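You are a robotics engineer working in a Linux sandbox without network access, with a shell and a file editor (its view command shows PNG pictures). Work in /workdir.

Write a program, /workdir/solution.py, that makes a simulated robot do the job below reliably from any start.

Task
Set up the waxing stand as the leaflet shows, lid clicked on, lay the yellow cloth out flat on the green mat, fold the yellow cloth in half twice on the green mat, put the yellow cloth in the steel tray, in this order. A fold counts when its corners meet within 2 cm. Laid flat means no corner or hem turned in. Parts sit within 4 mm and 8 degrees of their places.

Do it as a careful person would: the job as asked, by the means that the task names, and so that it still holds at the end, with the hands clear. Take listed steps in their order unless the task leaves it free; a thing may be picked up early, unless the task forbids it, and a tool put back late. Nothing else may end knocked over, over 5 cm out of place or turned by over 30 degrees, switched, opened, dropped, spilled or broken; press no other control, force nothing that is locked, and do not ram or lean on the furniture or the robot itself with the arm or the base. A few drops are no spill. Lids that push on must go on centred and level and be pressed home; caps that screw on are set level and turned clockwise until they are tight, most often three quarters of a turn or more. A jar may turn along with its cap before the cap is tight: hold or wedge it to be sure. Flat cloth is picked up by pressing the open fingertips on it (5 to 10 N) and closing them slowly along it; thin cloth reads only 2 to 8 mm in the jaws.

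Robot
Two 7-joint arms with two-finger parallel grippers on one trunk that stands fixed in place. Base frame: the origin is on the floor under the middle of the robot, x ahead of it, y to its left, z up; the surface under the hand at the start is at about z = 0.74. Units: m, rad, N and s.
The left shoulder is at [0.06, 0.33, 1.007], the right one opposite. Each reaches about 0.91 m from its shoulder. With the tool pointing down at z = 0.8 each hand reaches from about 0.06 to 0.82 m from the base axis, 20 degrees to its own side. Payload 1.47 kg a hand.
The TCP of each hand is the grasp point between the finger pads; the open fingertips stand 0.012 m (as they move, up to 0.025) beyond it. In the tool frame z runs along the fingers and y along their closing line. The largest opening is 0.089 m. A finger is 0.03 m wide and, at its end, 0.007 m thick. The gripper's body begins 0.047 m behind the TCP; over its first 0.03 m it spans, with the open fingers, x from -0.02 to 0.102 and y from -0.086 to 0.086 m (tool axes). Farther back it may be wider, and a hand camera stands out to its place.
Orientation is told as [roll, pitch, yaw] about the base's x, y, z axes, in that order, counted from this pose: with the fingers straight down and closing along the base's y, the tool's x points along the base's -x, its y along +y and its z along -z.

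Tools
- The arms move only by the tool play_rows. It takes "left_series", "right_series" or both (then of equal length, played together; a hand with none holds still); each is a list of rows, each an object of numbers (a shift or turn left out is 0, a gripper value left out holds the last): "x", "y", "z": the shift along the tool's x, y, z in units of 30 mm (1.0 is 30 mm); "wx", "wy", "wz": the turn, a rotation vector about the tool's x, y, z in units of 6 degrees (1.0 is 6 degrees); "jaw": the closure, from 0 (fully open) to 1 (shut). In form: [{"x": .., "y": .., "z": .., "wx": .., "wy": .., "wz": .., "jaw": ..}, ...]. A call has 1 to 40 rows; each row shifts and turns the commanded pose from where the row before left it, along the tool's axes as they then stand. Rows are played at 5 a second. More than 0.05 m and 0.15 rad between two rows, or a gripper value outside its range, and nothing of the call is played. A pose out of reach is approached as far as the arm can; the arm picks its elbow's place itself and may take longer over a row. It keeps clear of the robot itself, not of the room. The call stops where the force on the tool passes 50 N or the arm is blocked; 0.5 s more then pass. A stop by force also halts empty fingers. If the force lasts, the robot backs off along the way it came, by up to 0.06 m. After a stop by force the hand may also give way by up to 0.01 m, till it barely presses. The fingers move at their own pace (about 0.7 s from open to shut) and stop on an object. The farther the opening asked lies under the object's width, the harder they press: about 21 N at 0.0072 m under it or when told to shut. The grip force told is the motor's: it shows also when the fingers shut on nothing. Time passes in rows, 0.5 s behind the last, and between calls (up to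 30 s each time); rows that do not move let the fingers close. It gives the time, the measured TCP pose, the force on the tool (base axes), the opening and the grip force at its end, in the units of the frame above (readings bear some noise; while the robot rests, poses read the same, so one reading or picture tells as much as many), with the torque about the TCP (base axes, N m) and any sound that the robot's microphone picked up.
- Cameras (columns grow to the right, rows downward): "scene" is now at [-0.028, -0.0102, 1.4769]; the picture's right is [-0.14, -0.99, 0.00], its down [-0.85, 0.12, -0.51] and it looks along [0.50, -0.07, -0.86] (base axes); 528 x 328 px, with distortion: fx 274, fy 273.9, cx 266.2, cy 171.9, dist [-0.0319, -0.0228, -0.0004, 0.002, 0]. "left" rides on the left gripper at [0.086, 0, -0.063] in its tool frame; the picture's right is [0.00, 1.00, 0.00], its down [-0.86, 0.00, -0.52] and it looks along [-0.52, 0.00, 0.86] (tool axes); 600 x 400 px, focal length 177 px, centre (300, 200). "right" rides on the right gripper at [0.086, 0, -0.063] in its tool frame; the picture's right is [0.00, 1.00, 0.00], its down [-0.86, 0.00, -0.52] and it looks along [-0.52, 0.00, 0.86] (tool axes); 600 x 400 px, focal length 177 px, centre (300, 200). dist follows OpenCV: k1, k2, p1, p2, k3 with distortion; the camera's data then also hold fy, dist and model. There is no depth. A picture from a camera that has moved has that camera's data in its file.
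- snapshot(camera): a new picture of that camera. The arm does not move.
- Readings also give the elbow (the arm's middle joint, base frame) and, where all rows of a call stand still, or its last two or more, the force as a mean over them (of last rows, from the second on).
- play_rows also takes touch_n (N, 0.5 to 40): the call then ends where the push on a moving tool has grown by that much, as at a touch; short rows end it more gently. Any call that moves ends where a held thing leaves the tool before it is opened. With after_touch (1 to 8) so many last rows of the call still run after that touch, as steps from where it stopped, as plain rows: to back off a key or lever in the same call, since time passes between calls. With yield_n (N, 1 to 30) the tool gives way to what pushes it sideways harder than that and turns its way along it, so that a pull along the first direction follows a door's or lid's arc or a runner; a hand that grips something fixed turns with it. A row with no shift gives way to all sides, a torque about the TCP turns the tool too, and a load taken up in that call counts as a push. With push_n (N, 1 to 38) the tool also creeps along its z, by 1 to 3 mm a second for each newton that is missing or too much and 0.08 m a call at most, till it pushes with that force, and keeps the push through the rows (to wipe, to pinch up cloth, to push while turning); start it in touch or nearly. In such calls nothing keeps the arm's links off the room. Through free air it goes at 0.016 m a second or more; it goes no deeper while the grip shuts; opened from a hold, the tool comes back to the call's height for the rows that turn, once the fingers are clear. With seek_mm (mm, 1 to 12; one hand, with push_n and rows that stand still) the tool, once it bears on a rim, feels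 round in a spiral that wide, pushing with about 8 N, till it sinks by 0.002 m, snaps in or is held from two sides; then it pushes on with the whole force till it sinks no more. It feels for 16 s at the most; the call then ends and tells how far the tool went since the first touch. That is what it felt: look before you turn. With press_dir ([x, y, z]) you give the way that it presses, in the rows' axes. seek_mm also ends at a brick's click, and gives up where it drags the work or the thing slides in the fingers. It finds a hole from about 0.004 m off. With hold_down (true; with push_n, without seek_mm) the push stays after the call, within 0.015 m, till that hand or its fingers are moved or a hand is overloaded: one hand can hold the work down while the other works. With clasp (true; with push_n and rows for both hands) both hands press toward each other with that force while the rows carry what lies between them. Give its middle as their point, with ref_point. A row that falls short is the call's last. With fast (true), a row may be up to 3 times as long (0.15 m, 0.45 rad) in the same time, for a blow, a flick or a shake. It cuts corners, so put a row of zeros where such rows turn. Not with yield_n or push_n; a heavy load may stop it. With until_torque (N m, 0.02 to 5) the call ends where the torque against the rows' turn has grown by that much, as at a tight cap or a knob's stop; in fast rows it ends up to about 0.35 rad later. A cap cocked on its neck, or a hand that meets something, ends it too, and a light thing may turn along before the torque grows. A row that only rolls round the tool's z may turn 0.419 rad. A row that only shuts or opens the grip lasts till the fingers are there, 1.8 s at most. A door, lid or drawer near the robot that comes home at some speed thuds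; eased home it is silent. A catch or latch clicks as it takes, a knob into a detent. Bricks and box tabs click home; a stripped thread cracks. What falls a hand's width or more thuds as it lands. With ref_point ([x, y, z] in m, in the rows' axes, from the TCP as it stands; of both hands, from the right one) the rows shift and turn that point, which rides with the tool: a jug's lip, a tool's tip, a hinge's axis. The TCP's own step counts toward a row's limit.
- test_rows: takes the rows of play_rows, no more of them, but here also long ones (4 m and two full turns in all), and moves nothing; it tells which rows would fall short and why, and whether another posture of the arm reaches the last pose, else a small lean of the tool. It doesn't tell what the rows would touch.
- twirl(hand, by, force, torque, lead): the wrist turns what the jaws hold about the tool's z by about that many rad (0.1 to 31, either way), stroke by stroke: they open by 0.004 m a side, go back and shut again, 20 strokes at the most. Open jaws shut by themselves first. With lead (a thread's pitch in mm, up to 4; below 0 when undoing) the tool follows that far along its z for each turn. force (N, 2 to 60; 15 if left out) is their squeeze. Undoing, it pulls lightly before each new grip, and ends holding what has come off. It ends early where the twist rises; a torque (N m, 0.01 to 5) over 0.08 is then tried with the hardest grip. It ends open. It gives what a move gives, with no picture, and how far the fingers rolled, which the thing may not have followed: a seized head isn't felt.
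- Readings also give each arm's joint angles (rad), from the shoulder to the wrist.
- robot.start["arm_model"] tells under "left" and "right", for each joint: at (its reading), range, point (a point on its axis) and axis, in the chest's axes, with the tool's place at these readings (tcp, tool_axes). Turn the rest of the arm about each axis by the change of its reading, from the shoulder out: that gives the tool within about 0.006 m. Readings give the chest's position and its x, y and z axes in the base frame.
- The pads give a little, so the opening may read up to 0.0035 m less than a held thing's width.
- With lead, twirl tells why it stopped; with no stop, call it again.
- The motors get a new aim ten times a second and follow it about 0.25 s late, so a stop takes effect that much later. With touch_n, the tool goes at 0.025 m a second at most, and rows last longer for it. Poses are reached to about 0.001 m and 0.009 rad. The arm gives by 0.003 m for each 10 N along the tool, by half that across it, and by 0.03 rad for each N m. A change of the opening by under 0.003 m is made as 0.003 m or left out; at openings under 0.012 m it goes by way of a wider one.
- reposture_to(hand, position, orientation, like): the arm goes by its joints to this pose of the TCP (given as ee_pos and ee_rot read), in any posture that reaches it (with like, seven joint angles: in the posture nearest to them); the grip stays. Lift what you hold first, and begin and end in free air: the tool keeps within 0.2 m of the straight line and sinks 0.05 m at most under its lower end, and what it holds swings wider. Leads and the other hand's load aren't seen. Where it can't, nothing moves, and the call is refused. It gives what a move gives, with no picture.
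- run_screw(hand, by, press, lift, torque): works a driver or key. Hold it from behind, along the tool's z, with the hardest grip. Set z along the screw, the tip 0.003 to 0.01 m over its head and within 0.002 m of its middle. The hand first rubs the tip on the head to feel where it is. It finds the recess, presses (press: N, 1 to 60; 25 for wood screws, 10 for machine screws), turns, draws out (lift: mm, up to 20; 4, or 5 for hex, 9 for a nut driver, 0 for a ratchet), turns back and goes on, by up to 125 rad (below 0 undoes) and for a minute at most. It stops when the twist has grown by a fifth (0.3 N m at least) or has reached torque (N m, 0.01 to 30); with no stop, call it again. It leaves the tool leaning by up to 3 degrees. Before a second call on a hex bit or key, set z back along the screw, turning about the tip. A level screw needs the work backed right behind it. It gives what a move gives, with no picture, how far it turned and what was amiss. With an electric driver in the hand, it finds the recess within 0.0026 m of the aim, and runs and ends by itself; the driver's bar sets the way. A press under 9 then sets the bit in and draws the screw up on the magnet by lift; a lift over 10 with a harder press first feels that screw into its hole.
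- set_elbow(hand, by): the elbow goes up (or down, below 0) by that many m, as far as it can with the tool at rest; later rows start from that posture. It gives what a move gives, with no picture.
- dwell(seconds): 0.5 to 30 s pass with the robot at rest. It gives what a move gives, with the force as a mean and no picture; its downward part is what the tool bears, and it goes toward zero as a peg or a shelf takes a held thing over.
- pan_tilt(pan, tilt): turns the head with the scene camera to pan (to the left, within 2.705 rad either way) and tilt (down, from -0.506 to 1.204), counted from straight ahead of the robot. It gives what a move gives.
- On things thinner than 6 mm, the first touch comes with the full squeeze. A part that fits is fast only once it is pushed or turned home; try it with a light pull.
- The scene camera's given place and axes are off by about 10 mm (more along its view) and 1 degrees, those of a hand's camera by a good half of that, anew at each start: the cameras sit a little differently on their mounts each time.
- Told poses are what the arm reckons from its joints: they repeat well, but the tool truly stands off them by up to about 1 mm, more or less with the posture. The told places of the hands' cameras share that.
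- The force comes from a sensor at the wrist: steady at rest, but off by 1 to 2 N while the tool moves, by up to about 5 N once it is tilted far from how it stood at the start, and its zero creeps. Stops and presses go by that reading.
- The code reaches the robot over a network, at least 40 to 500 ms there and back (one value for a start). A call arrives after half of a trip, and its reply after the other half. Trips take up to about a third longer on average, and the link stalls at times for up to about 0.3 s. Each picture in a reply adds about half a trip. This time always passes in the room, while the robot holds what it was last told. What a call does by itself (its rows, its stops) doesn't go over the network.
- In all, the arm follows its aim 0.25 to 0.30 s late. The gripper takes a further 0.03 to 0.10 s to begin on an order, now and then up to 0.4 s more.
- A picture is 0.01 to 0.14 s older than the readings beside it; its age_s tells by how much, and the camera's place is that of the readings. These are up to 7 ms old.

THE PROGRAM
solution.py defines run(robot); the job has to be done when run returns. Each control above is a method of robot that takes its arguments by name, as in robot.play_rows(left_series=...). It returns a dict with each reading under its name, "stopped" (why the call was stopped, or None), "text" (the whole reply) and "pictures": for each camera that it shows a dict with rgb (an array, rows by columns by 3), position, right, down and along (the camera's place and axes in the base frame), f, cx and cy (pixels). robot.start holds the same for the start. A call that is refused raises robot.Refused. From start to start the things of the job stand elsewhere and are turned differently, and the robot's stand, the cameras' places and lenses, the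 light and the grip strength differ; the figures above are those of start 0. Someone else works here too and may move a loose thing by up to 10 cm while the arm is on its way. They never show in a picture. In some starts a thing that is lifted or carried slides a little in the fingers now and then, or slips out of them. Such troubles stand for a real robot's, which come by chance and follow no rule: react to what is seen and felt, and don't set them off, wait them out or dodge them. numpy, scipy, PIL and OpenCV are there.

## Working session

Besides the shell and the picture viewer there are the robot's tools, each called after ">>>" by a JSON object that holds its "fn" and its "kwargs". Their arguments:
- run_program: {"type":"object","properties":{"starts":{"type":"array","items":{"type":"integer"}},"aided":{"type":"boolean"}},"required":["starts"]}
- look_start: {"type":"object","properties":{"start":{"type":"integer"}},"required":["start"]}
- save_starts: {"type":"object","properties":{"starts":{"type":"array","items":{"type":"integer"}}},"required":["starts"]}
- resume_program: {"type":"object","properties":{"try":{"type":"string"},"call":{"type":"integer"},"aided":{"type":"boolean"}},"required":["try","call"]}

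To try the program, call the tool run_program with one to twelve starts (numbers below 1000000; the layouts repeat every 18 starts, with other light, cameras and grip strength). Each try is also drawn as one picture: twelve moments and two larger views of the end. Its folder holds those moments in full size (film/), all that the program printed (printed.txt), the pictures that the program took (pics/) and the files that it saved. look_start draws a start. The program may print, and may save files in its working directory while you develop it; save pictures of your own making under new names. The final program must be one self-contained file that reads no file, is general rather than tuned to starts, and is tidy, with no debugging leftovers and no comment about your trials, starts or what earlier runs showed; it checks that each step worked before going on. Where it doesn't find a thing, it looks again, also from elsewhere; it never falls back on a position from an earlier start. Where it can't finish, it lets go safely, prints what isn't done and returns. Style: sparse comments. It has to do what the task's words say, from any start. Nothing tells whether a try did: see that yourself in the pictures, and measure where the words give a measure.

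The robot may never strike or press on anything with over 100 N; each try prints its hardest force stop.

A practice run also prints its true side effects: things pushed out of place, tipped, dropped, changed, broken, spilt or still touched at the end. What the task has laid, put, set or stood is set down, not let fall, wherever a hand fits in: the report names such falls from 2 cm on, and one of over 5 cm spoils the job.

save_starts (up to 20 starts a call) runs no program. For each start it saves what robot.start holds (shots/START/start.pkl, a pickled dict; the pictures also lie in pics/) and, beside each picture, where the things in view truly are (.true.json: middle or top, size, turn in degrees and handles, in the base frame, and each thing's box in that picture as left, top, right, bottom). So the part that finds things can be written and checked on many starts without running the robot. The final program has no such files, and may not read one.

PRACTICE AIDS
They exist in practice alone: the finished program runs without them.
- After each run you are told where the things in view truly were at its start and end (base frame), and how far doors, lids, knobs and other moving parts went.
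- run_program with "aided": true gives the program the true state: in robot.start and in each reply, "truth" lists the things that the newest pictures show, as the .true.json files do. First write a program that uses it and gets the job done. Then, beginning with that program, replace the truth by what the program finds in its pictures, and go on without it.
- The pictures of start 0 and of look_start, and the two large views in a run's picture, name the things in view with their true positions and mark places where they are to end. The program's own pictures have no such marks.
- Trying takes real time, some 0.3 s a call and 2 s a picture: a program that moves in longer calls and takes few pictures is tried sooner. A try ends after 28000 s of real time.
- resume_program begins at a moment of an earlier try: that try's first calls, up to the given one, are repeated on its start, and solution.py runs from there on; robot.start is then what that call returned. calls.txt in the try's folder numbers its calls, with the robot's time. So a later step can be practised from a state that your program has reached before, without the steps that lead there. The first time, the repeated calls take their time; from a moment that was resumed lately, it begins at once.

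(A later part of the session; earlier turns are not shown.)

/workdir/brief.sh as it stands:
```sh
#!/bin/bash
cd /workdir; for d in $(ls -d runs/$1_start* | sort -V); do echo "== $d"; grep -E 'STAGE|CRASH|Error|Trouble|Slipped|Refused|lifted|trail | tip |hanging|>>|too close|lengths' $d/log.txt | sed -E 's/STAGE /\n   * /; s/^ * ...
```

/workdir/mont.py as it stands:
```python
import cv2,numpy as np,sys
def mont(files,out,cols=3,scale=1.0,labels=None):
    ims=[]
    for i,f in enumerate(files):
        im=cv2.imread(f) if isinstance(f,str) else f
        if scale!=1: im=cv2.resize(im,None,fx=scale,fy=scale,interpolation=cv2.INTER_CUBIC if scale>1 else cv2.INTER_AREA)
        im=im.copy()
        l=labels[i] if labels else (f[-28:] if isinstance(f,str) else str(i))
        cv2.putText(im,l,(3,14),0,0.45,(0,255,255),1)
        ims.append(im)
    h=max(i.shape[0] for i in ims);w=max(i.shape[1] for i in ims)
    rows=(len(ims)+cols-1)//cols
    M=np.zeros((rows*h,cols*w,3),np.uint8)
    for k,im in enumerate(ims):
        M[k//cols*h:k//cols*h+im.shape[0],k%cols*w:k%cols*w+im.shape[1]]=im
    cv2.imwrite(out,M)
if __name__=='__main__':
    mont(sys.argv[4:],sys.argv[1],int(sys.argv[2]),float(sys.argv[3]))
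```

>>> {"fn": "run_program", "kwargs": {"starts": [0,1,2,3,8,9,10,11,12,13,15,17], "aided": true}}

```text
start 0: the program ran to its end; ended at 315 s after 156 calls; force stops 0; side effects: none; picture: runs/098_start0/film.png
truly, at the start (base frame, m): wax pot middle [0.537, 0.386, 0.769], turned -16.0 degrees; felt dauber middle [0.383, 0.382, 0.777], turned -5.0 degrees; billet rest middle [0.43, 0.245, 0.767], turned 23.0 degrees; billet rest middle [0.6, 0.287, 0.767], turned -104.0 degrees; sample billet middle [0.55, 0.465, 0.752], turned 175.0 degrees; pot lid middle [0.51, 0.237, 0.748], turned -161.0 degrees; yellow cloth middle [0.429, -0.445, 0.763], its own corners [[0.423, -0.402, 0.745], [0.339, -0.497, 0.774], [0.42, -0.467, 0.774], [0.565, -0.412, 0.741]], 28% lying open; green mat top [0.435, -0.055, 0.743], turned -90.0 degrees; wax tray top [0.403, -0.431, 0.744], turned -117.0 degrees; steel tray middle [0.403, -0.431, 0.752], turned -117.0 degrees; leaflet middle [0.789, 0.153, 0.873], turned -90.0 degrees
truly, at the end (base frame, m): wax pot middle [0.537, 0.386, 0.769], turned -16.0 degrees; felt dauber middle [0.383, 0.382, 0.777], turned -5.0 degrees; billet rest middle [0.43, 0.245, 0.767], turned 23.0 degrees; billet rest middle [0.6, 0.287, 0.767], turned -104.0 degrees; sample billet middle [0.55, 0.465, 0.752], turned 175.0 degrees; pot lid middle [0.51, 0.237, 0.748], turned -161.0 degrees; yellow cloth middle [0.515, -0.083, 0.752], its own corners [[0.42, -0.014, 0.75], [0.494, 0.013, 0.747], [0.553, -0.039, 0.744], [0.414, -0.019, 0.749]], 33% lying open; green mat top [0.435, -0.055, 0.743], turned -90.0 degrees; wax tray top [0.403, -0.431, 0.744], turned -117.0 degrees; steel tray middle [0.403, -0.431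, 0.752], turned -117.0 degrees; leaflet middle [0.789, 0.153, 0.873], turned -90.0 degrees

start 1: the program ran to its end; ended at 399 s after 171 calls; force stops 0; side effects: none; picture: runs/098_start1/film.png
truly, at the start (base frame, m): wax pot middle [0.611, 0.297, 0.769], turned 100.0 degrees; felt dauber middle [0.787, 0.364, 0.777], turned -57.0 degrees; billet rest middle [0.67, 0.366, 0.767], turned 3.0 degrees; billet rest middle [0.548, 0.354, 0.767], turned 21.0 degrees; sample billet middle [0.752, 0.532, 0.752], turned 158.0 degrees; pot lid middle [0.632, 0.469, 0.748], turned 85.0 degrees; yellow cloth middle [0.579, -0.31, 0.763], its own corners [[0.543, -0.287, 0.745], [0.561, -0.412, 0.774], [0.59, -0.331, 0.774], [0.642, -0.185, 0.741]], 28% lying open; green mat top [0.585, 0.045, 0.743], turned -90.0 degrees; steel tray middle [0.551, -0.322, 0.752], turned -67.0 degrees
truly, at the end (base frame, m): wax pot middle [0.611, 0.297, 0.769], turned 100.0 degrees; felt dauber middle [0.787, 0.364, 0.777], turned -57.0 degrees; billet rest middle [0.67, 0.366, 0.767], turned 3.0 degrees; billet rest middle [0.548, 0.354, 0.767], turned 21.0 degrees; sample billet middle [0.752, 0.532, 0.752], turned 158.0 degrees; pot lid middle [0.632, 0.469, 0.748], turned 85.0 degrees; yellow cloth middle [0.584, 0.044, 0.746], its own corners [[0.727, 0.199, 0.744], [0.448, 0.187, 0.744], [0.458, -0.116, 0.744], [0.738, -0.106, 0.754]], 83% lying open; green mat top [0.585, 0.045, 0.743], turned -90.0 degrees; wax tray top [0.551, -0.322, 0.744], turned -67.0 degrees; steel tray middle [0.551, -0.322, 0.752], turned -67.0 degrees; leaflet middle [0.961, 0.299, 0.873], turned -91.0 degrees

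start 2: the program ran to its end; ended at 308 s after 155 calls; force stops 0; side effects: none; picture: runs/098_start2/film.png
truly, at the start (base frame, m): wax pot middle [0.701, 0.365, 0.769], turned 83.0 degrees; felt dauber middle [0.529, 0.352, 0.777], turned 49.0 degrees; billet rest middle [0.607, 0.37, 0.767], turned 159.0 degrees; billet rest middle [0.496, 0.576, 0.767], turned -34.0 degrees; sample billet middle [0.61, 0.521, 0.752], turned -78.0 degrees; pot lid middle [0.716, 0.48, 0.748], turned 97.0 degrees; yellow cloth middle [0.589, -0.305, 0.763], its own corners [[0.555, -0.279, 0.745], [0.562, -0.406, 0.774], [0.598, -0.327, 0.775], [0.662, -0.186, 0.741]], 28% lying open; green mat top [0.535, 0.045, 0.743], turned -90.0 degrees; steel tray middle [0.56, -0.314, 0.752], turned -72.0 degrees
truly, at the end (base frame, m): wax pot middle [0.701, 0.365, 0.769], turned 83.0 degrees; felt dauber middle [0.529, 0.352, 0.777], turned 49.0 degrees; billet rest middle [0.607, 0.37, 0.767], turned 159.0 degrees; billet rest middle [0.496, 0.576, 0.767], turned -34.0 degrees; sample billet middle [0.61, 0.521, 0.752], turned -78.0 degrees; pot lid middle [0.716, 0.48, 0.748], turned 97.0 degrees; yellow cloth middle [0.514, 0.027, 0.751], its own corners [[0.498, 0.098, 0.744], [0.419, 0.084, 0.745], [0.406, 0.082, 0.744], [0.503, 0.075, 0.744]], 29% lying open; green mat top [0.535, 0.045, 0.743], turned -90.0 degrees; wax tray top [0.56, -0.314, 0.744], turned -72.0 degrees; steel tray middle [0.56, -0.314, 0.752], turned -72.0 degrees; leaflet middle [0.874, 0.447, 0.873], turned -88.0 degrees

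start 3: the program ran to its end; ended at 484 s after 213 calls; force stops 0; side effects: none; picture: runs/098_start3/film.png
truly, at the start (base frame, m): wax pot middle [0.668, 0.324, 0.769], turned -151.0 degrees; felt dauber middle [0.482, 0.424, 0.777], turned -149.0 degrees; billet rest middle [0.518, 0.512, 0.767], turned -102.0 degrees; billet rest middle [0.57, 0.411, 0.767], turned -175.0 degrees; sample billet middle [0.655, 0.567, 0.752], turned -101.0 degrees; pot lid middle [0.642, 0.42, 0.748], turned -179.0 degrees; yellow cloth middle [0.484, -0.259, 0.763], its own corners [[0.457, -0.226, 0.745], [0.436, -0.351, 0.774], [0.489, -0.282, 0.774], [0.582, -0.158, 0.741]], 28% lying open; green mat top [0.485, 0.095, 0.743], turned -90.0 degrees; wax tray top [0.454, -0.261, 0.744], turned -84.0 degrees; steel tray middle [0.454, -0.261, 0.752], turned -84.0 degrees; leaflet middle [0.832, 0.356, 0.873], turned -86.0 degrees
truly, at the end (base frame, m): wax pot middle [0.668, 0.324, 0.769], turned -151.0 degrees; felt dauber middle [0.482, 0.424, 0.777], turned -149.0 degrees; billet rest middle [0.518, 0.512, 0.767], turned -102.0 degrees; billet rest middle [0.57, 0.411, 0.767], turned -175.0 degrees; sample billet middle [0.655, 0.567, 0.752], turned -101.0 degrees; pot lid middle [0.642, 0.42, 0.748], turned -179.0 degrees; yellow cloth middle [0.556, 0.05, 0.753], its own corners [[0.553, -0.028, 0.756], [0.449, 0.003, 0.752], [0.642, 0.187, 0.744], [0.517, 0.108, 0.744]], 27% lying open; green mat top [0.485, 0.095, 0.743], turned -90.0 degrees; wax tray top [0.454, -0.261, 0.744], turned -84.0 degrees; steel tray middle [0.454, -0.261, 0.752], turned -84.0 degrees; leaflet middle [0.832, 0.356, 0.873], turned -86.0 degrees

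start 8: the program ran to its end; ended at 424 s after 181 calls; force stops 0; side effects: none; picture: runs/098_start8/film.png
truly, at the start (base frame, m): wax pot middle [0.471, 0.232, 0.769], turned -89.0 degrees; felt dauber middle [0.387, 0.569, 0.777], turned -8.0 degrees; billet rest middle [0.611, 0.266, 0.767], turned -148.0 degrees; billet rest middle [0.477, 0.403, 0.767], turned 87.0 degrees; sample billet middle [0.57, 0.505, 0.752], turned 125.0 degrees; pot lid middle [0.507, 0.325, 0.748], turned -149.0 degrees; yellow cloth middle [0.564, -0.359, 0.763], its own corners [[0.53, -0.333, 0.745], [0.536, -0.46, 0.774], [0.573, -0.382, 0.775], [0.639, -0.241, 0.741]], 28% lying open; green mat top [0.485, -0.005, 0.743], turned -90.0 degrees; wax tray top [0.535, -0.368, 0.744], turned -72.0 degrees; steel tray middle [0.535, -0.368, 0.752], turned -72.0 degrees
truly, at the end (base frame, m): wax pot middle [0.471, 0.232, 0.769], turned -89.0 degrees; felt dauber middle [0.387, 0.569, 0.777], turned -8.0 degrees; billet rest middle [0.611, 0.266, 0.767], turned -148.0 degrees; billet rest middle [0.477, 0.403, 0.767], turned 87.0 degrees; sample billet middle [0.57, 0.505, 0.752], turned 125.0 degrees; pot lid middle [0.507, 0.325, 0.748], turned -149.0 degrees; yellow cloth middle [0.562, -0.06, 0.752], its own corners [[0.471, -0.127, 0.754], [0.582, 0.109, 0.747], [0.445, -0.097, 0.744], [0.581, -0.199, 0.754]], 36% lying open; green mat top [0.485, -0.005, 0.743], turned -90.0 degrees; wax tray top [0.535, -0.368, 0.744], turned -72.0 degrees; steel tray middle [0.535, -0.368, 0.752], turned -72.0 degrees; leaflet middle [0.845, 0.336, 0.873], turned -94.0 degrees

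start 9: the program ran to its end; ended at 241 s after 121 calls; force stops 0; side effects: none; picture: runs/098_start9/film.png
truly, at the start (base frame, m): wax pot middle [0.485, 0.148, 0.769], turned -152.0 degrees; felt dauber middle [0.293, 0.392, 0.777], turned 164.0 degrees; billet rest middle [0.426, 0.244, 0.767], turned 126.0 degrees; billet rest middle [0.558, 0.216, 0.767], turned 167.0 degrees; sample billet middle [0.392, 0.393, 0.752], turned 78.0 degrees; pot lid middle [0.371, 0.15, 0.748], turned 165.0 degrees; yellow cloth middle [0.448, -0.466, 0.763], its own corners [[0.429, -0.427, 0.745], [0.38, -0.544, 0.774], [0.447, -0.49, 0.774], [0.566, -0.39, 0.741]], 28% lying open; green mat top [0.385, -0.105, 0.743], turned -90.0 degrees; leaflet middle [0.729, 0.172, 0.873], turned -80.0 degrees; steel tray middle [0.418, -0.461, 0.752], turned -98.0 degrees
truly, at the end (base frame, m): wax pot middle [0.485, 0.148, 0.769], turned -152.0 degrees; felt dauber middle [0.293, 0.392, 0.777], turned 164.0 degrees; billet rest middle [0.426, 0.244, 0.767], turned 126.0 degrees; billet rest middle [0.558, 0.216, 0.767], turned 167.0 degrees; sample billet middle [0.392, 0.393, 0.752], turned 78.0 degrees; pot lid middle [0.371, 0.15, 0.748], turned 165.0 degrees; yellow cloth middle [0.471, -0.116, 0.757], its own corners [[0.427, -0.053, 0.744], [0.488, -0.041, 0.744], [0.377, -0.047, 0.744], [0.395, -0.05, 0.744]], 27% lying open; green mat top [0.385, -0.105, 0.743], turned -90.0 degrees; wax tray top [0.418, -0.461, 0.744], turned -98.0 degrees; steel tray middle [0.418, -0.461, 0.752], turned -98.0 degrees; leaflet middle [0.729, 0.172, 0.873], turned -80.0 degrees

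start 10: the program ran to its end; ended at 591 s after 273 calls; force stops 0; side effects: none; picture: runs/098_start10/film.png
truly, at the start (base frame, m): wax pot middle [0.689, 0.415, 0.769], turned -100.0 degrees; felt dauber middle [0.52, 0.531, 0.777], turned 131.0 degrees; billet rest middle [0.529, 0.301, 0.767], turned -112.0 degrees; billet rest middle [0.659, 0.318, 0.767], turned -106.0 degrees; sample billet middle [0.657, 0.25, 0.752], turned 3.0 degrees; pot lid middle [0.588, 0.406, 0.748], turned 67.0 degrees; yellow cloth middle [0.496, -0.368, 0.763], its own corners [[0.472, -0.333, 0.745], [0.438, -0.454, 0.774], [0.498, -0.392, 0.774], [0.604, -0.28, 0.741]], 28% lying open; green mat top [0.535, -0.005, 0.743], turned -90.0 degrees; steel tray middle [0.466, -0.368, 0.752], turned -91.0 degrees
truly, at the end (base frame, m): wax pot middle [0.689, 0.415, 0.769], turned -100.0 degrees; felt dauber middle [0.52, 0.531, 0.777], turned 131.0 degrees; billet rest middle [0.529, 0.301, 0.767], turned -112.0 degrees; billet rest middle [0.659, 0.318, 0.767], turned -106.0 degrees; sample billet middle [0.657, 0.25, 0.752], turned 3.0 degrees; pot lid middle [0.588, 0.406, 0.748], turned 67.0 degrees; yellow cloth middle [0.528, -0.012, 0.747], its own corners [[0.413, -0.179, 0.744], [0.66, -0.156, 0.744], [0.661, 0.149, 0.744], [0.381, 0.134, 0.746]], 86% lying open; green mat top [0.535, -0.005, 0.743], turned -90.0 degrees; wax tray top [0.466, -0.368, 0.744], turned -91.0 degrees; steel tray middle [0.466, -0.368, 0.752], turned -91.0 degrees; leaflet middle [0.901, 0.297, 0.873], turned -87.0 degrees

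start 11: the program ran to its end; ended at 443 s after 179 calls; force stops 0; side effects: none; picture: runs/098_start11/film.png
truly, at the start (base frame, m): wax pot middle [0.614, 0.203, 0.769], turned -5.0 degrees; felt dauber middle [0.618, 0.379, 0.777], turned 164.0 degrees; billet rest middle [0.637, 0.287, 0.767], turned -31.0 degrees; billet rest middle [0.711, 0.268, 0.767], turned 129.0 degrees; sample billet middle [0.748, 0.431, 0.752], turned -36.0 degrees; pot lid middle [0.711, 0.193, 0.748], turned 0.0 degrees; yellow cloth middle [0.639, -0.41, 0.763], its own corners [[0.602, -0.388, 0.745], [0.623, -0.513, 0.774], [0.651, -0.431, 0.774], [0.699, -0.283, 0.741]], 28% lying open; green mat top [0.585, -0.055, 0.743], turned -90.0 degrees; steel tray middle [0.612, -0.422, 0.752], turned -66.0 degrees
truly, at the end (base frame, m): wax pot middle [0.614, 0.203, 0.769], turned -5.0 degrees; felt dauber middle [0.618, 0.379, 0.777], turned 164.0 degrees; billet rest middle [0.637, 0.287, 0.767], turned -31.0 degrees; billet rest middle [0.711, 0.268, 0.767], turned 129.0 degrees; sample billet middle [0.748, 0.431, 0.752], turned -36.0 degrees; pot lid middle [0.711, 0.193, 0.748], turned 0.0 degrees; yellow cloth middle [0.638, -0.1, 0.752], its own corners [[0.533, -0.162, 0.744], [0.705, 0.051, 0.76], [0.541, -0.176, 0.764], [0.752, -0.252, 0.764]], 34% lying open; green mat top [0.585, -0.055, 0.743], turned -90.0 degrees; wax tray top [0.612, -0.422, 0.744], turned -66.0 degrees; steel tray middle [0.612, -0.422, 0.752], turned -66.0 degrees; leaflet middle [0.943, 0.22, 0.873], turned -92.0 degrees

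start 12: the program ran to its end; ended at 305 s after 164 calls; force stops 0; side effects: none; picture: runs/098_start12/film.png
truly, at the start (base frame, m): wax pot middle [0.582, 0.282, 0.769], turned 9.0 degrees; felt dauber middle [0.607, 0.411, 0.777], turned -156.0 degrees; billet rest middle [0.574, 0.196, 0.767], turned 105.0 degrees; billet rest middle [0.786, 0.067, 0.767], turned 92.0 degrees; sample billet middle [0.707, 0.271, 0.752], turned -21.0 degrees; pot lid middle [0.728, 0.413, 0.748], turned -49.0 degrees; yellow cloth middle [0.616, -0.408, 0.763], its own corners [[0.575, -0.395, 0.745], [0.622, -0.512, 0.774], [0.632, -0.426, 0.775], [0.647, -0.272, 0.741]], 28% lying open; green mat top [0.535, -0.055, 0.743], turned -90.0 degrees; wax tray top [0.592, -0.426, 0.744], turned -53.0 degrees; steel tray middle [0.592, -0.426, 0.752], turned -53.0 degrees
truly, at the end (base frame, m): wax pot middle [0.582, 0.282, 0.769], turned 9.0 degrees; felt dauber middle [0.607, 0.411, 0.777], turned -156.0 degrees; billet rest middle [0.574, 0.196, 0.767], turned 105.0 degrees; billet rest middle [0.786, 0.067, 0.767], turned 92.0 degrees; sample billet middle [0.707, 0.271, 0.752], turned -21.0 degrees; pot lid middle [0.728, 0.413, 0.748], turned -49.0 degrees; yellow cloth middle [0.512, -0.064, 0.751], its own corners [[0.524, 0.05, 0.746], [0.407, -0.006, 0.744], [0.423, 0.007, 0.744], [0.463, -0.002, 0.751]], 30% lying open; green mat top [0.535, -0.055, 0.743], turned -90.0 degrees; wax tray top [0.592, -0.426, 0.744], turned -53.0 degrees; steel tray middle [0.592, -0.426, 0.752], turned -53.0 degrees; leaflet middle [0.902, 0.32, 0.873], turned -91.0 degrees

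start 13: the program ran to its end; ended at 503 s after 239 calls; force stops 0; side effects: none; picture: runs/098_start13/film.png
truly, at the start (base frame, m): wax pot middle [0.39, 0.065, 0.769], turned 144.0 degrees; felt dauber middle [0.352, 0.239, 0.777], turned 171.0 degrees; billet rest middle [0.474, 0.129, 0.767], turned 16.0 degrees; billet rest middle [0.513, 0.044, 0.767], turned 92.0 degrees; sample billet middle [0.462, 0.292, 0.752], turned -26.0 degrees; pot lid middle [0.39, 0.167, 0.748], turned 93.0 degrees; yellow cloth middle [0.413, -0.595, 0.763], its own corners [[0.402, -0.554, 0.745], [0.33, -0.658, 0.774], [0.407, -0.618, 0.774], [0.544, -0.546, 0.741]], 28% lying open; green mat top [0.385, -0.205, 0.743], turned -90.0 degrees; wax tray top [0.385, -0.585, 0.744], turned -110.0 degrees; steel tray middle [0.385, -0.585, 0.752], turned -110.0 degrees; leaflet middle [0.706, 0.082, 0.873], turned -84.0 degrees
truly, at the end (base frame, m): wax pot middle [0.39, 0.065, 0.769], turned 144.0 degrees; felt dauber middle [0.352, 0.239, 0.777], turned 171.0 degrees; billet rest middle [0.474, 0.129, 0.767], turned 16.0 degrees; billet rest middle [0.513, 0.044, 0.767], turned 92.0 degrees; sample billet middle [0.462, 0.292, 0.752], turned -26.0 degrees; pot lid middle [0.39, 0.167, 0.748], turned 93.0 degrees; yellow cloth middle [0.386, -0.218, 0.747], its own corners [[0.248, -0.361, 0.766], [0.527, -0.368, 0.749], [0.548, -0.06, 0.744], [0.245, -0.095, 0.752]], 88% lying open; green mat top [0.385, -0.205, 0.743], turned -90.0 degrees; wax tray top [0.385, -0.585, 0.744], turned -110.0 degrees; steel tray middle [0.385, -0.585, 0.752], turned -110.0 degrees; leaflet middle [0.706, 0.082, 0.873], turned -84.0 degrees

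start 15: the program ran to its end; ended at 592 s after 267 calls; force stops 0; side effects: none; picture: runs/098_start15/film.png
truly, at the start (base frame, m): wax pot middle [0.618, 0.297, 0.769], turned -79.0 degrees; felt dauber middle [0.806, 0.278, 0.777], turned -155.0 degrees; billet rest middle [0.751, 0.431, 0.767], turned -137.0 degrees; billet rest middle [0.618, 0.213, 0.767], turned -84.0 degrees; sample billet middle [0.627, 0.474, 0.752], turned 157.0 degrees; pot lid middle [0.714, 0.281, 0.748], turned 77.0 degrees; yellow cloth middle [0.678, -0.36, 0.763], its own corners [[0.659, -0.321, 0.745], [0.608, -0.437, 0.774], [0.676, -0.383, 0.774], [0.797, -0.286, 0.741]], 28% lying open; green mat top [0.635, -0.005, 0.743], turned -90.0 degrees; wax tray top [0.648, -0.355, 0.744], turned -99.0 degrees
truly, at the end (base frame, m): wax pot middle [0.618, 0.297, 0.769], turned -79.0 degrees; felt dauber middle [0.806, 0.278, 0.777], turned -155.0 degrees; billet rest middle [0.751, 0.431, 0.767], turned -137.0 degrees; billet rest middle [0.618, 0.213, 0.767], turned -84.0 degrees; sample billet middle [0.627, 0.474, 0.752], turned 157.0 degrees; pot lid middle [0.714, 0.281, 0.748], turned 77.0 degrees; yellow cloth middle [0.622, -0.015, 0.747], its own corners [[0.756, 0.14, 0.744], [0.484, 0.131, 0.744], [0.486, -0.172, 0.744], [0.757, -0.174, 0.744]], 84% lying open; green mat top [0.635, -0.005, 0.743], turned -90.0 degrees; wax tray top [0.648, -0.355, 0.744], turned -99.0 degrees; steel tray middle [0.648, -0.355, 0.752], turned -99.0 degrees; leaflet middle [0.982, 0.374, 0.873], turned -94.0 degrees

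start 17: the program ran to its end; ended at 381 s after 181 calls; force stops 0; side effects: none; picture: runs/098_start17/film.png
truly, at the start (base frame, m): wax pot middle [0.663, 0.2, 0.769], turned -87.0 degrees; felt dauber middle [0.683, 0.424, 0.777], turned 177.0 degrees; billet rest middle [0.796, 0.21, 0.767], turned 28.0 degrees; billet rest middle [0.88, 0.437, 0.767], turned -88.0 degrees; sample billet middle [0.722, 0.504, 0.752], turned 179.0 degrees; pot lid middle [0.678, 0.349, 0.748], turned 13.0 degrees; yellow cloth middle [0.692, -0.397, 0.763], its own corners [[0.659, -0.37, 0.745], [0.662, -0.496, 0.774], [0.7, -0.42, 0.775], [0.769, -0.28, 0.741]], 28% lying open; green mat top [0.685, -0.055, 0.743], turned -90.0 degrees; wax tray top [0.663, -0.405, 0.744], turned -74.0 degrees
truly, at the end (base frame, m): wax pot middle [0.663, 0.2, 0.769], turned -87.0 degrees; felt dauber middle [0.683, 0.424, 0.777], turned 177.0 degrees; billet rest middle [0.796, 0.21, 0.767], turned 28.0 degrees; billet rest middle [0.88, 0.437, 0.767], turned -88.0 degrees; sample billet middle [0.722, 0.504, 0.752], turned 179.0 degrees; pot lid middle [0.678, 0.349, 0.748], turned 13.0 degrees; yellow cloth middle [0.751, -0.074, 0.752], its own corners [[0.756, 0.084, 0.761], [0.639, -0.136, 0.744], [0.766, -0.239, 0.744], [0.663, -0.077, 0.749]], 34% lying open; green mat top [0.685, -0.055, 0.743], turned -90.0 degrees; wax tray top [0.663, -0.405, 0.744], turned -74.0 degrees; steel tray middle [0.663, -0.405, 0.752], turned -74.0 degrees
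```

```bash
cd /workdir; sed -i "s/'STAGE|CRASH|Error|Trouble|Slipped|Refused|lifted/'STAGE|Trouble:|Error|Slipped:|Refused|short|sides \\\\[[0-9. ]*\\\\]\$|lifted/" brief.sh; ./brief.sh 098 | sed -E "s/>> play_rows \['stopped in row ([0-9]+) \((.)[a-z]* hand\): the held thing[^;]*/LEFT(\2)/g; s/#[0-9]+ survey[^;]*;//g" | cut -c1-330
```

```text
== runs/098_start0
#4 
   * roll 0.0;lifted [21];#17 trail -3.62 -1.03;tip False [128 8];#26 trail -1.03 -4.76;tip True [80 120];lifted [21];hanging 0.36;tip True [148 144];lifted [21];hanging 0.292;#87    LEFT(l); the commanded pose is now the measured one'];#90 
   * open_up open 0.96 [312 307 315 315 447 437];#90 short [ 7.  7. 15. 15.  3.] 2;#100 
   * iron open 0.97 [312 304 315 315 444 437];#100 short [ 0.  2. 10. 12.  3.] 3;#109 
   * iron open 0.97 [314 301 315 315 444 436];#109 short [-2.  2.  9. 10.  1.] 1;#116    LEFT(l); the commanded pose is now the measured one'];lifted [0.0 0.0];lifted [21 0.0107];#124   lengths left [135. 137.];#125   lengths right [130. 134.];#135 
   * fold1 open 0.49 [8 318 10 316 325 309] xy [7 318 10 316 325 309] z [3 0 0 0];#135 sides [311. 161. 327. 164.];lifted [21 21];#144   lengths left [169. 163.];#145   lengths right [152. 160.];#156 
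   * fold2 open 0.33 [79 79 141 8 135 86] xy [79 79 140 8 135 86] z [6 3 0 5];#156 sides [185. 219. 149. 154.];
== runs/098_start1
#5 
   * roll 0.8;lifted [21];#19 trail -2.76 -1.04;tip True [120 68];lifted [21];hanging 0.321;tip True [120 64];lifted [21];#58 
   * slipped open_up the hands are in the way of each other;#64 
   * open_up open 0.27 [240 85 270 132 232 315];lifted [84];#80 trail -5.07 -5.07;lifted [23];#105 trail -5.27 -4.11;tip True [112 144];lifted [21];hanging 0.348;tip True [148 96];lifted [21];hanging 0.292;#171 
   * open_up open 0.83 [279 303 280 305 414 412];<run_path>.Trouble: the cloth could not be laid flat;
== runs/098_start2
#4 
   * roll 0.0;lifted [2];#18 trail -2.84 -0.98;tip True [148 136];lifted [2];hanging 0.317;tip True [148 148];lifted [2];hanging 0.292;#79    LEFT(l); the commanded pose is now the measured one'];#82 
   * open_up open 0.94 [311 306 312 316 438 442];#82 short [12. 21. 22. 14.  3.] 2;#93 
   * iron open 0.95 [311 306 313 316 439 442];#93 short [13. 17. 15.  9.  2.] 0;#105 
   * iron open 0.96 [313 306 313 316 439 443];#105 short [11. 15. 14.  9.  2.] 1;#114 
   * iron open 0.95 [315 302 313 316 439 441];#114 short [ 8. 15. 13.  8.  2.] 3;lifted [2 2];#121   lengths left [138. 142.];#122   lengths right [138. 143.];#132 
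   * fold1 open 0.5 [1 316 2 315 316 315] xy [1 316 2 315 316 315] z [0 1 1 0];#132 sides [313. 163. 318. 160.];lifted [2 2];#140   lengths left [157. 165.];#141   lengths right [156. 164.];#155 
   * fold2 open 0.29 [80 13 97 24 93 84] xy [80 13 97 24 93 84] z [0 1 0 0];#155 sides [151. 200. 159. 149.];
== runs/098_start3
#4 
   * roll 0.8;lifted [2];#18 trail -3.03 -0.98;tip False [8 8];#27 trail -0.98 -4.71;tip False [108 80];#36 trail -4.71 -1.53;tip False [8 8];#45 trail -1.53 -4.11;tip True [88 100];lifted [25];hanging 0.36;tip True [108 88];lifted [2];hanging 0.292;#109    LEFT(r); the commanded pose is now the measured one'];#112 
   * open_up open 0.89 [314 275 222 277 439 313];#112 short [ 33.  24.  13.  30. 153.] 4;#121 
   * iron open 0.89 [314 275 222 279 441 313];#121 short [ 32.  24.  13.  29. 149.] 4;#133 
   * iron open 0.89 [314 275 222 280 442 313];#133 short [ 33.  24.  13.  28. 147.] 4;#142 
   * iron open 0.89 [313 275 222 280 441 313];#142 short [ 32.  24.  12.  27. 145.] 4;#151 
   * iron open 0.89 [313 275 222 280 441 313];#151 short [ 32.  23.  12.  28. 144.] 4;#160 
   * iron open 0.89 [314 275 222 282 443 313];lifted [2];#169 trail -3.25 -4.11;tip True [148 80];lifted [2];hanging 0.34;tip True [144 96];lifted [2];#206 
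   * slipped open_up the hands are in the way of each other;#213 
   * open_up open 0.27 [109 267 148 141 233 125];<run_path>.Trouble: the cloth could not be laid flat;
== runs/098_start8
#4 
   * roll 0.0;lifted [21];#17 trail -2.83 -1.03;tip False [12 8];#27 trail -1.03 -4.76;tip False [148 148];#36 trail -4.76 -1.58;tip False [24 8];#45 trail -1.58 -4.16;tip False [8 8];#54 trail -4.16 -0.78;tip False [8 8];lifted [21];hanging 0.3;tip True [92 64];lifted [21];#86 
   * slipped open_up the hands are in the way of each other;#92 
   * open_up open 0.23 [212 59 264 85 251 242];lifted [27];#103 trail -3.1 -3.1;lifted [21];#121 trail -2.44 -0.97;tip False [8 112];#130 trail -0.97 -4.71;tip False [72 8];#139 trail -4.71 -1.52;tip True [72 76];lifted [21];hanging 0.303;tip True [100 108];lifted [21];#174 
   * slipped open_up the hands are in the way of each other;#181 
   * open_up open 0.36 [261 247 170 131 41 308];<run_path>.Trouble: the cloth could not be laid flat;
== runs/098_start9
#4 
   * roll 0.8;lifted [2];#17 trail -3.26 -1.01;tip True [76 128];lifted [2];hanging 0.325;tip True [148 84];lifted [2];hanging 0.292;#79    LEFT(l); the commanded pose is now the measured one'];#82 
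   * open_up open 0.99 [314 315 316 314 447 443];#82 short [-2.  3.  8.  6.  6.] 4;lifted [2 2];#89   lengths left [141. 138.];#90   lengths right [141. 138.];#100 
   * fold1 open 0.51 [319 1 316 4 320 315] xy [319 1 316 4 320 315] z [1 0 0 2];#100 sides [324. 162. 322. 163.];lifted [17 17];#109   lengths left [158. 161.];#110   lengths right [154. 162.];#121 
   * fold2 open 0.27 [62 111 18 32 50 93] xy [62 111 18 32 50 93] z [0 0 0 0];#121 sides [163. 204. 158. 163.];
== runs/098_start10
#4 
   * roll 0.0;lifted [2];#17 trail -3.15 -0.99;tip False [12 8];#26 trail -0.99 -4.73;tip False [96 148];#35 trail -4.73 -1.54;tip True [140 76];lifted [2];hanging 0.331;tip False [8 28];lifted [0.0];lifted [0.0];lifted [0.0];#93 
   * missed open_up;#101 
   * open_up open 0.24 [62 128 86 181 101 213];lifted [2];#112 trail -3.26 -3.26;lifted [24];#129 trail -2.61 -0.96;tip True [148 112];lifted [2];hanging 0.335;tip True [148 148];lifted [2];hanging 0.292;#186    LEFT(l); the commanded pose is now the measured one'];#189 
   * open_up open 0.92 [291 301 309 307 428 426];#189 short [20. 20. 26. 25. 17.] 0;#199 
   * iron open 0.93 [291 301 311 307 428 427];#199 short [17. 19. 25. 25. 17.] 2;#209 
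   * iron open 0.93 [291 302 313 302 429 425];#209 short [12. 10. 14. 21. 17.] 4;#216    LEFT(l); the commanded pose is now the measured one'];#219 
   * iron open 0.94 [302 302 313 300 436 425];#219 short [ 1. 10. 14. 15.  5.] 3;#226    LEFT(l); the commanded pose is now the measured one'];#229 
   * iron open 0.95 [305 302 313 297 436 425];#229 short [ 2. 11. 13.  1.  4.] 1;lifted [2 2];#237   lengths left [138. 145.];#238   lengths right [162. 128.];#248    LEFT(l); the commanded pose is now the measured one'];#248 
   * missed fold_once;#253 
   * fold1 open 0.9 [277 304 284 314 421 414] xy [277 304 284 314 421 414] z [0 0 0 1];lifted [2 24];#262   lengths left [149. 128.];#268 
   * missed fold_once;#273 
   * fold1 open 0.86 [248 305 280 315 411 402] xy [248 305 280 315 411 402] z [0 0 0 2];#273 sides [316. 284. 319. 251.];
== runs/098_start11
#5 
   * roll 0.8;lifted [21];#19 trail -2.71 -1.01;tip False [8 8];#28 trail -1.01 -4.75;tip False [8 8];#37 trail -4.75 -1.56;tip True [88 116];lifted [21];hanging 0.326;tip False [8 12];lifted [23];hanging 0.292;#93 
   * open_up open 0.41 [261 240 167 183 27 288];lifted [29];#111 trail -4.49 -4.49;lifted [52];#131 trail -5.08 -4.11;tip True [68 92];#143    >> play_rows ['left hand out of reach approached as far as the arm can: row 2 (row 2: the arm is stretched; short by 0.0 m;#144    >> play_rows ['left hand out of reach approached as far 
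   * slipped open_up the hands are in the way of each other;#179 
   * open_up open 0.34 [274 280 224 238 26 307];<run_path>.Trouble: the cloth could not be laid flat;
== runs/098_start12
#5 
   * roll 0.0;lifted [19];#19 trail -2.52 -1.01;tip True [144 136];lifted [19];hanging 0.343;tip True [96 148];lifted [19];hanging 0.292;#77    LEFT(r); the commanded pose is now the measured one'];#80 
   * open_up open 0.92 [304 304 308 316 438 433];#80 short [13. 27. 26. 18. 17.] 1;#93 
   * iron open 0.93 [313 289 310 316 436 432];#93 short [ 7. 30. 24. 16.  5.] 2;#103 
   * iron open 0.94 [313 289 310 316 436 432];#103 short [ 4. 27. 20. 14.  5.] 1;#112 
   * iron open 0.94 [313 293 310 316 436 435];#112 short [ 3. 16. 19. 14.  5.] 3;#122 
   * iron open 0.95 [313 285 316 317 435 434];#122 short [ 3. 17. 18.  9.  0.] 2;lifted [19 19];#133   lengths left [124. 136.];#134   lengths right [138. 141.];#144 
   * fold1 open 0.52 [35 313 10 318 327 303] xy [35 313 10 318 327 303] z [2 0 2 1];#144 sides [310. 176. 316. 159.];lifted [19 17];#152   lengths left [158. 164.];#153   lengths right [167. 150.];#164 
   * fold2 open 0.3 [130 21 42 80 110 57] xy [130 21 41 80 110 56] z [2 0 0 7];#164 sides [201. 213. 160. 158.];
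== runs/098_start13
#4 
   * roll 0.8;lifted [2];#16 trail -3.5 -1.04;tip True [148 72];lifted [16];hanging 0.326;tip True [148 60];lifted [2];#57 
   * slipped open_up the hands are in the way of each other;#63 
   * open_up open 0.48 [303 143 241 245 162 331];lifted [2];#80 trail -5.21 -5.21;lifted [31];#103 trail -2.56 -0.97;tip False [8 8];#112 trail -0.97 -4.71;tip True [60 132];lifted [2];hanging 0.321;tip True [140 148];lifted [2];hanging 0.292;#180 
   * open_up open 0.87 [279 311 293 268 419 393];#180 short [ 21.  21.  14.  26. 147.] 4;#193 
   * iron open 0.88 [279 310 298 268 423 393];#193 short [ 18.  20.  14.  26. 164.] 4;#204 
   * iron open 0.88 [279 310 299 268 423 393];#204 short [ 15.  19.  14.  25. 164.] 4;#214 
   * iron open 0.88 [279 309 300 267 423 393];#214 short [ 12.  19.  13.  24. 164.] 4;#226 
   * iron open 0.88 [280 310 303 266 425 393];#226 short [ 12.  21.  16.  24. 170.] 4;#239 
   * iron open 0.88 [280 309 305 266 426 393];<run_path>.Trouble: the cloth could not be laid flat;
== runs/098_start15
#4 
   * roll 0.0;lifted [2];#18 trail -3.3 -1.02;tip True [148 60];lifted [2];hanging 0.342;tip False [8 60];lifted [25];hanging 0.292;#80 
   * open_up open 0.37 [265 290 275 240 37 301];lifted [25];#98 trail -4.48 -4.48;lifted [2];#119 trail -2.58 -0.96;tip True [72 88];lifted [2];hanging 0.283;tip True [148 140];lifted [2];hanging 0.292;#174    LEFT(r); the commanded pose is now the measured one'];#177 
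   * open_up open 0.91 [299 295 311 311 437 423];#177 short [15. 29. 24. 15. 21.] 4;#186 
   * iron open 0.91 [299 295 311 311 437 423];#186 short [15. 28. 23. 12. 23.] 1;#195 
   * iron open 0.91 [299 292 311 311 436 422];#195 short [15. 30. 21. 12. 20.] 0;#204 
   * iron open 0.92 [311 295 311 311 436 433];#204 short [ 1. 25. 23. 14.  3.] 2;#214 
   * iron open 0.93 [311 290 313 311 434 432];#214 short [ 2. 24. 23. 12.  1.] 1;#223 
   * iron open 0.93 [311 291 313 311 435 432];lifted [2 2];#232   lengths left [122. 150.];#242 
   * missed fold_once;#247 
   * fold1 open 0.85 [278 301 284 310 415 415] xy [278 301 284 310 415 415] z [0 0 0 0];lifted [2 2];#255   lengths left [137. 123.];#256   lengths right [136. 112.];#262 
   * missed fold_once;#267 
   * fold1 open 0.84 [272 303 271 314 413 409] xy [272 303 271 314 413 409] z [0 0 0 0];#267 sides [318. 275. 312. 279.];
== runs/098_start17
#4 
   * roll 0.8;lifted [2];#20 trail -2.88 -1.04;tip True [148 132];lifted [0.01];hanging 0.334;tip True [148 148];lifted [2];hanging 0.292;#82 
   * open_up open 0.91 [311 303 304 316 434 438];#82 short [13. 24. 31. 22. 13.] 2;#92 
   * iron open 0.93 [310 300 305 316 434 437];#92 short [13. 21. 16. 17. 20.] 4;#105 
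   * iron open 0.94 [310 298 316 316 440 437];#105 short [ 4. 19. 17. 13. 10.] 1;#114 
   * iron open 0.94 [312 292 316 316 440 434];#114 short [ 3. 19. 18. 14.  5.] 3;#124 
   * iron open 0.94 [312 285 317 317 438 433];#124 short [ 3. 18. 16.  9. -1.] 1;lifted [16];lifted [2];#139 trail -3.23 -4.1;tip True [84 96];#148    >> play_rows ['left hand out of reach approached as far as the arm can: row 26 (row 26: the arm is stretched; short by 0.0;#149    >> play_rows ['left hand out of reach approached
   * slipped open_up the hands are in the way of each other;#181 
   * open_up open 0.34 [250 164 192 186 324 64];<run_path>.Trouble: the cloth could not be laid flat;
```

```bash
cd /workdir && cat sr.py | head -30; python3 sr.py 5 0.7 098_0:0 098_0:-2 098_0:-1 098_2:0 098_2:-1 098_9:0 098_9:-2 098_9:-1 098_12:0 098_12:4 098_17:0 098_17:4 098_1:-1 098_3:0 098_13:1 098_15:1 098_15:6 098_15:7 098_10:5 098_10:6; sed -n '/fold 2/,$p' runs/098_start9/log.txt | cut -c1-230
```

```text
import sys,glob,cv2,pickle,numpy as np
from mont import mont
from sv import *
# sr.py cols scale run ... ; every survey pair of a (resumed) run, laid flat
def lay(d,fs):
    S=pickle.load(open(d+'/site.pkl','rb')); plan=Plan(S['mat'][:2]-0.22,S['mat'][:2]+0.22,0.001); tot=0;W=0
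    for f in fs:
        cam=f.split('_')[-1][:-4]; v=View(pic(f),S['mounts'].get(cam,np.zeros(6)))
        laid=np.stack([plan.of(v,np.ascontiguousarray(v.rgb[...,i]),0.745) for i in (2,1,0)],-1)
        w=(np.isfinite(laid[...,0])/np.linalg.norm(level(plan.xy,0.745)-v.position,axis=-1)**40)[...,None]
        tot=tot+w*np.nan_to_num(laid);W=W+w
    im=(tot/np.maximum(W,1e-9))[::-1,::-1]
    return np.ascontiguousarray(np.clip(im*220/np.percentile(im,97),0,255).astype(np.uint8))
ims=[];names=[]
for a in sys.argv[3:]:
    r,_,sel=a.partition(':'); d=glob.glob('runs/'+(r.replace('_','_start') if '_' in r else r+'_*'))[0]
    fs=sorted(f for f in glob.glob(d+'/pics/*.png') if not f.split('/')[-1].startswith('000'))
    n=lambda f:int(f.split('/')[-1].split('_')[0])
    pairs=[(f,g) for f,g in zip(fs,fs[1:]) if f.endswith('left.png') and g.endswith('right.png') and n(g)==n(f)+1 and abs(pic(f)['position'][2]-1.02)<0.03 and abs(pic(g)['position'][2]-1.02)<0.03]
    for k in ([int(k) for k in sel.split(',')] if sel else range(len(pairs))):
        if -len(pairs)<=k<len(pairs): ims.append(lay(d,pairs[k])); names.append(f'{r}:{k}')
mont(ims,'v/a.png',int(sys.argv[1]),float(sys.argv[2]),names)
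 192.4 #100 fold 2 [ 0.3731 -0.1132] [ 0.5352 -0.1133] right
 204.8 #104   imbalance [-0.45 -0.36] [(6.6), (7.6)]
 206.3 #105   imbalance [-0.08 -0.47] [(6.6), (9.0)]
 207.7 #106   imbalance [ 0.12 -0.1 ] [(6.6), (8.3)]
 216.5 #107 pinched [(([ 0.3939, -0.113 ,  0.7735]), ([ 0.41, -0.01]), 0.0073), (([ 0.5244, -0.1155,  0.7694]), ([ 0.01, -0.  ]), 0.0081)]
 218.3 #108 lifted [0.0017, 0.0017]
 218.3 #108    TRUE  [[0.383, -0.272, 0.745], [0.383, 0.044, 0.744], [0.381, 0.03, 0.744], [0.381, -0.252, 0.747]] open 0.47 top 0.766 d01 12 23 30 02 13 [316, 14, 282, 20, 302, 296]
 218.3 #109   lengths left [158. 161.]
 218.3 #109    TRUE  [[0.383, -0.272, 0.745], [0.383, 0.044, 0.744], [0.381, 0.03, 0.744], [0.381, -0.252, 0.747]] open 0.47 top 0.766 d01 12 23 30 02 13 [316, 14, 282, 20, 302, 296]
 218.3 #110   lengths right [154. 162.]
 218.3 #110    TRUE  [[0.383, -0.272, 0.745], [0.383, 0.044, 0.744], [0.381, 0.03, 0.744], [0.381, -0.252, 0.747]] open 0.47 top 0.766 d01 12 23 30 02 13 [316, 14, 282, 20, 302, 296]
 223.3 #113    TRUE hang [[0.424, -0.06, 0.744], [0.488, -0.041, 0.744], [0.372, 0.007, 0.765], [0.383, -0.023, 0.765]] open 0.14 top 0.924 d01 12 23 30 02 13 [67, 127, 32, 59, 87, 109]
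 227.5 #115    TRUE down [[0.427, -0.053, 0.744], [0.488, -0.041, 0.744], [0.377, -0.046, 0.744], [0.396, -0.05, 0.744]] open 0.25 top 0.793 d01 12 23 30 02 13 [62, 111, 19, 31, 50, 92]
 240.3 #121 survey 0.297 True blunt [9. 8. 4. 3.] sides [151. 192. 156. 156.]
 240.3 #121    TRUE  [[0.427, -0.053, 0.744], [0.488, -0.041, 0.744], [0.377, -0.047, 0.744], [0.395, -0.05, 0.744]] open 0.27 top 0.792 d01 12 23 30 02 13 [62, 111, 18, 32, 50, 93]
 240.3 #121 STAGE fold2 open 0.27 [62, 111, 18, 32, 50, 93] xy [62, 111, 18, 32, 50, 93] z [0, 0, 0, 0]
 240.3 #121 sides [163. 204. 158. 163.]
```

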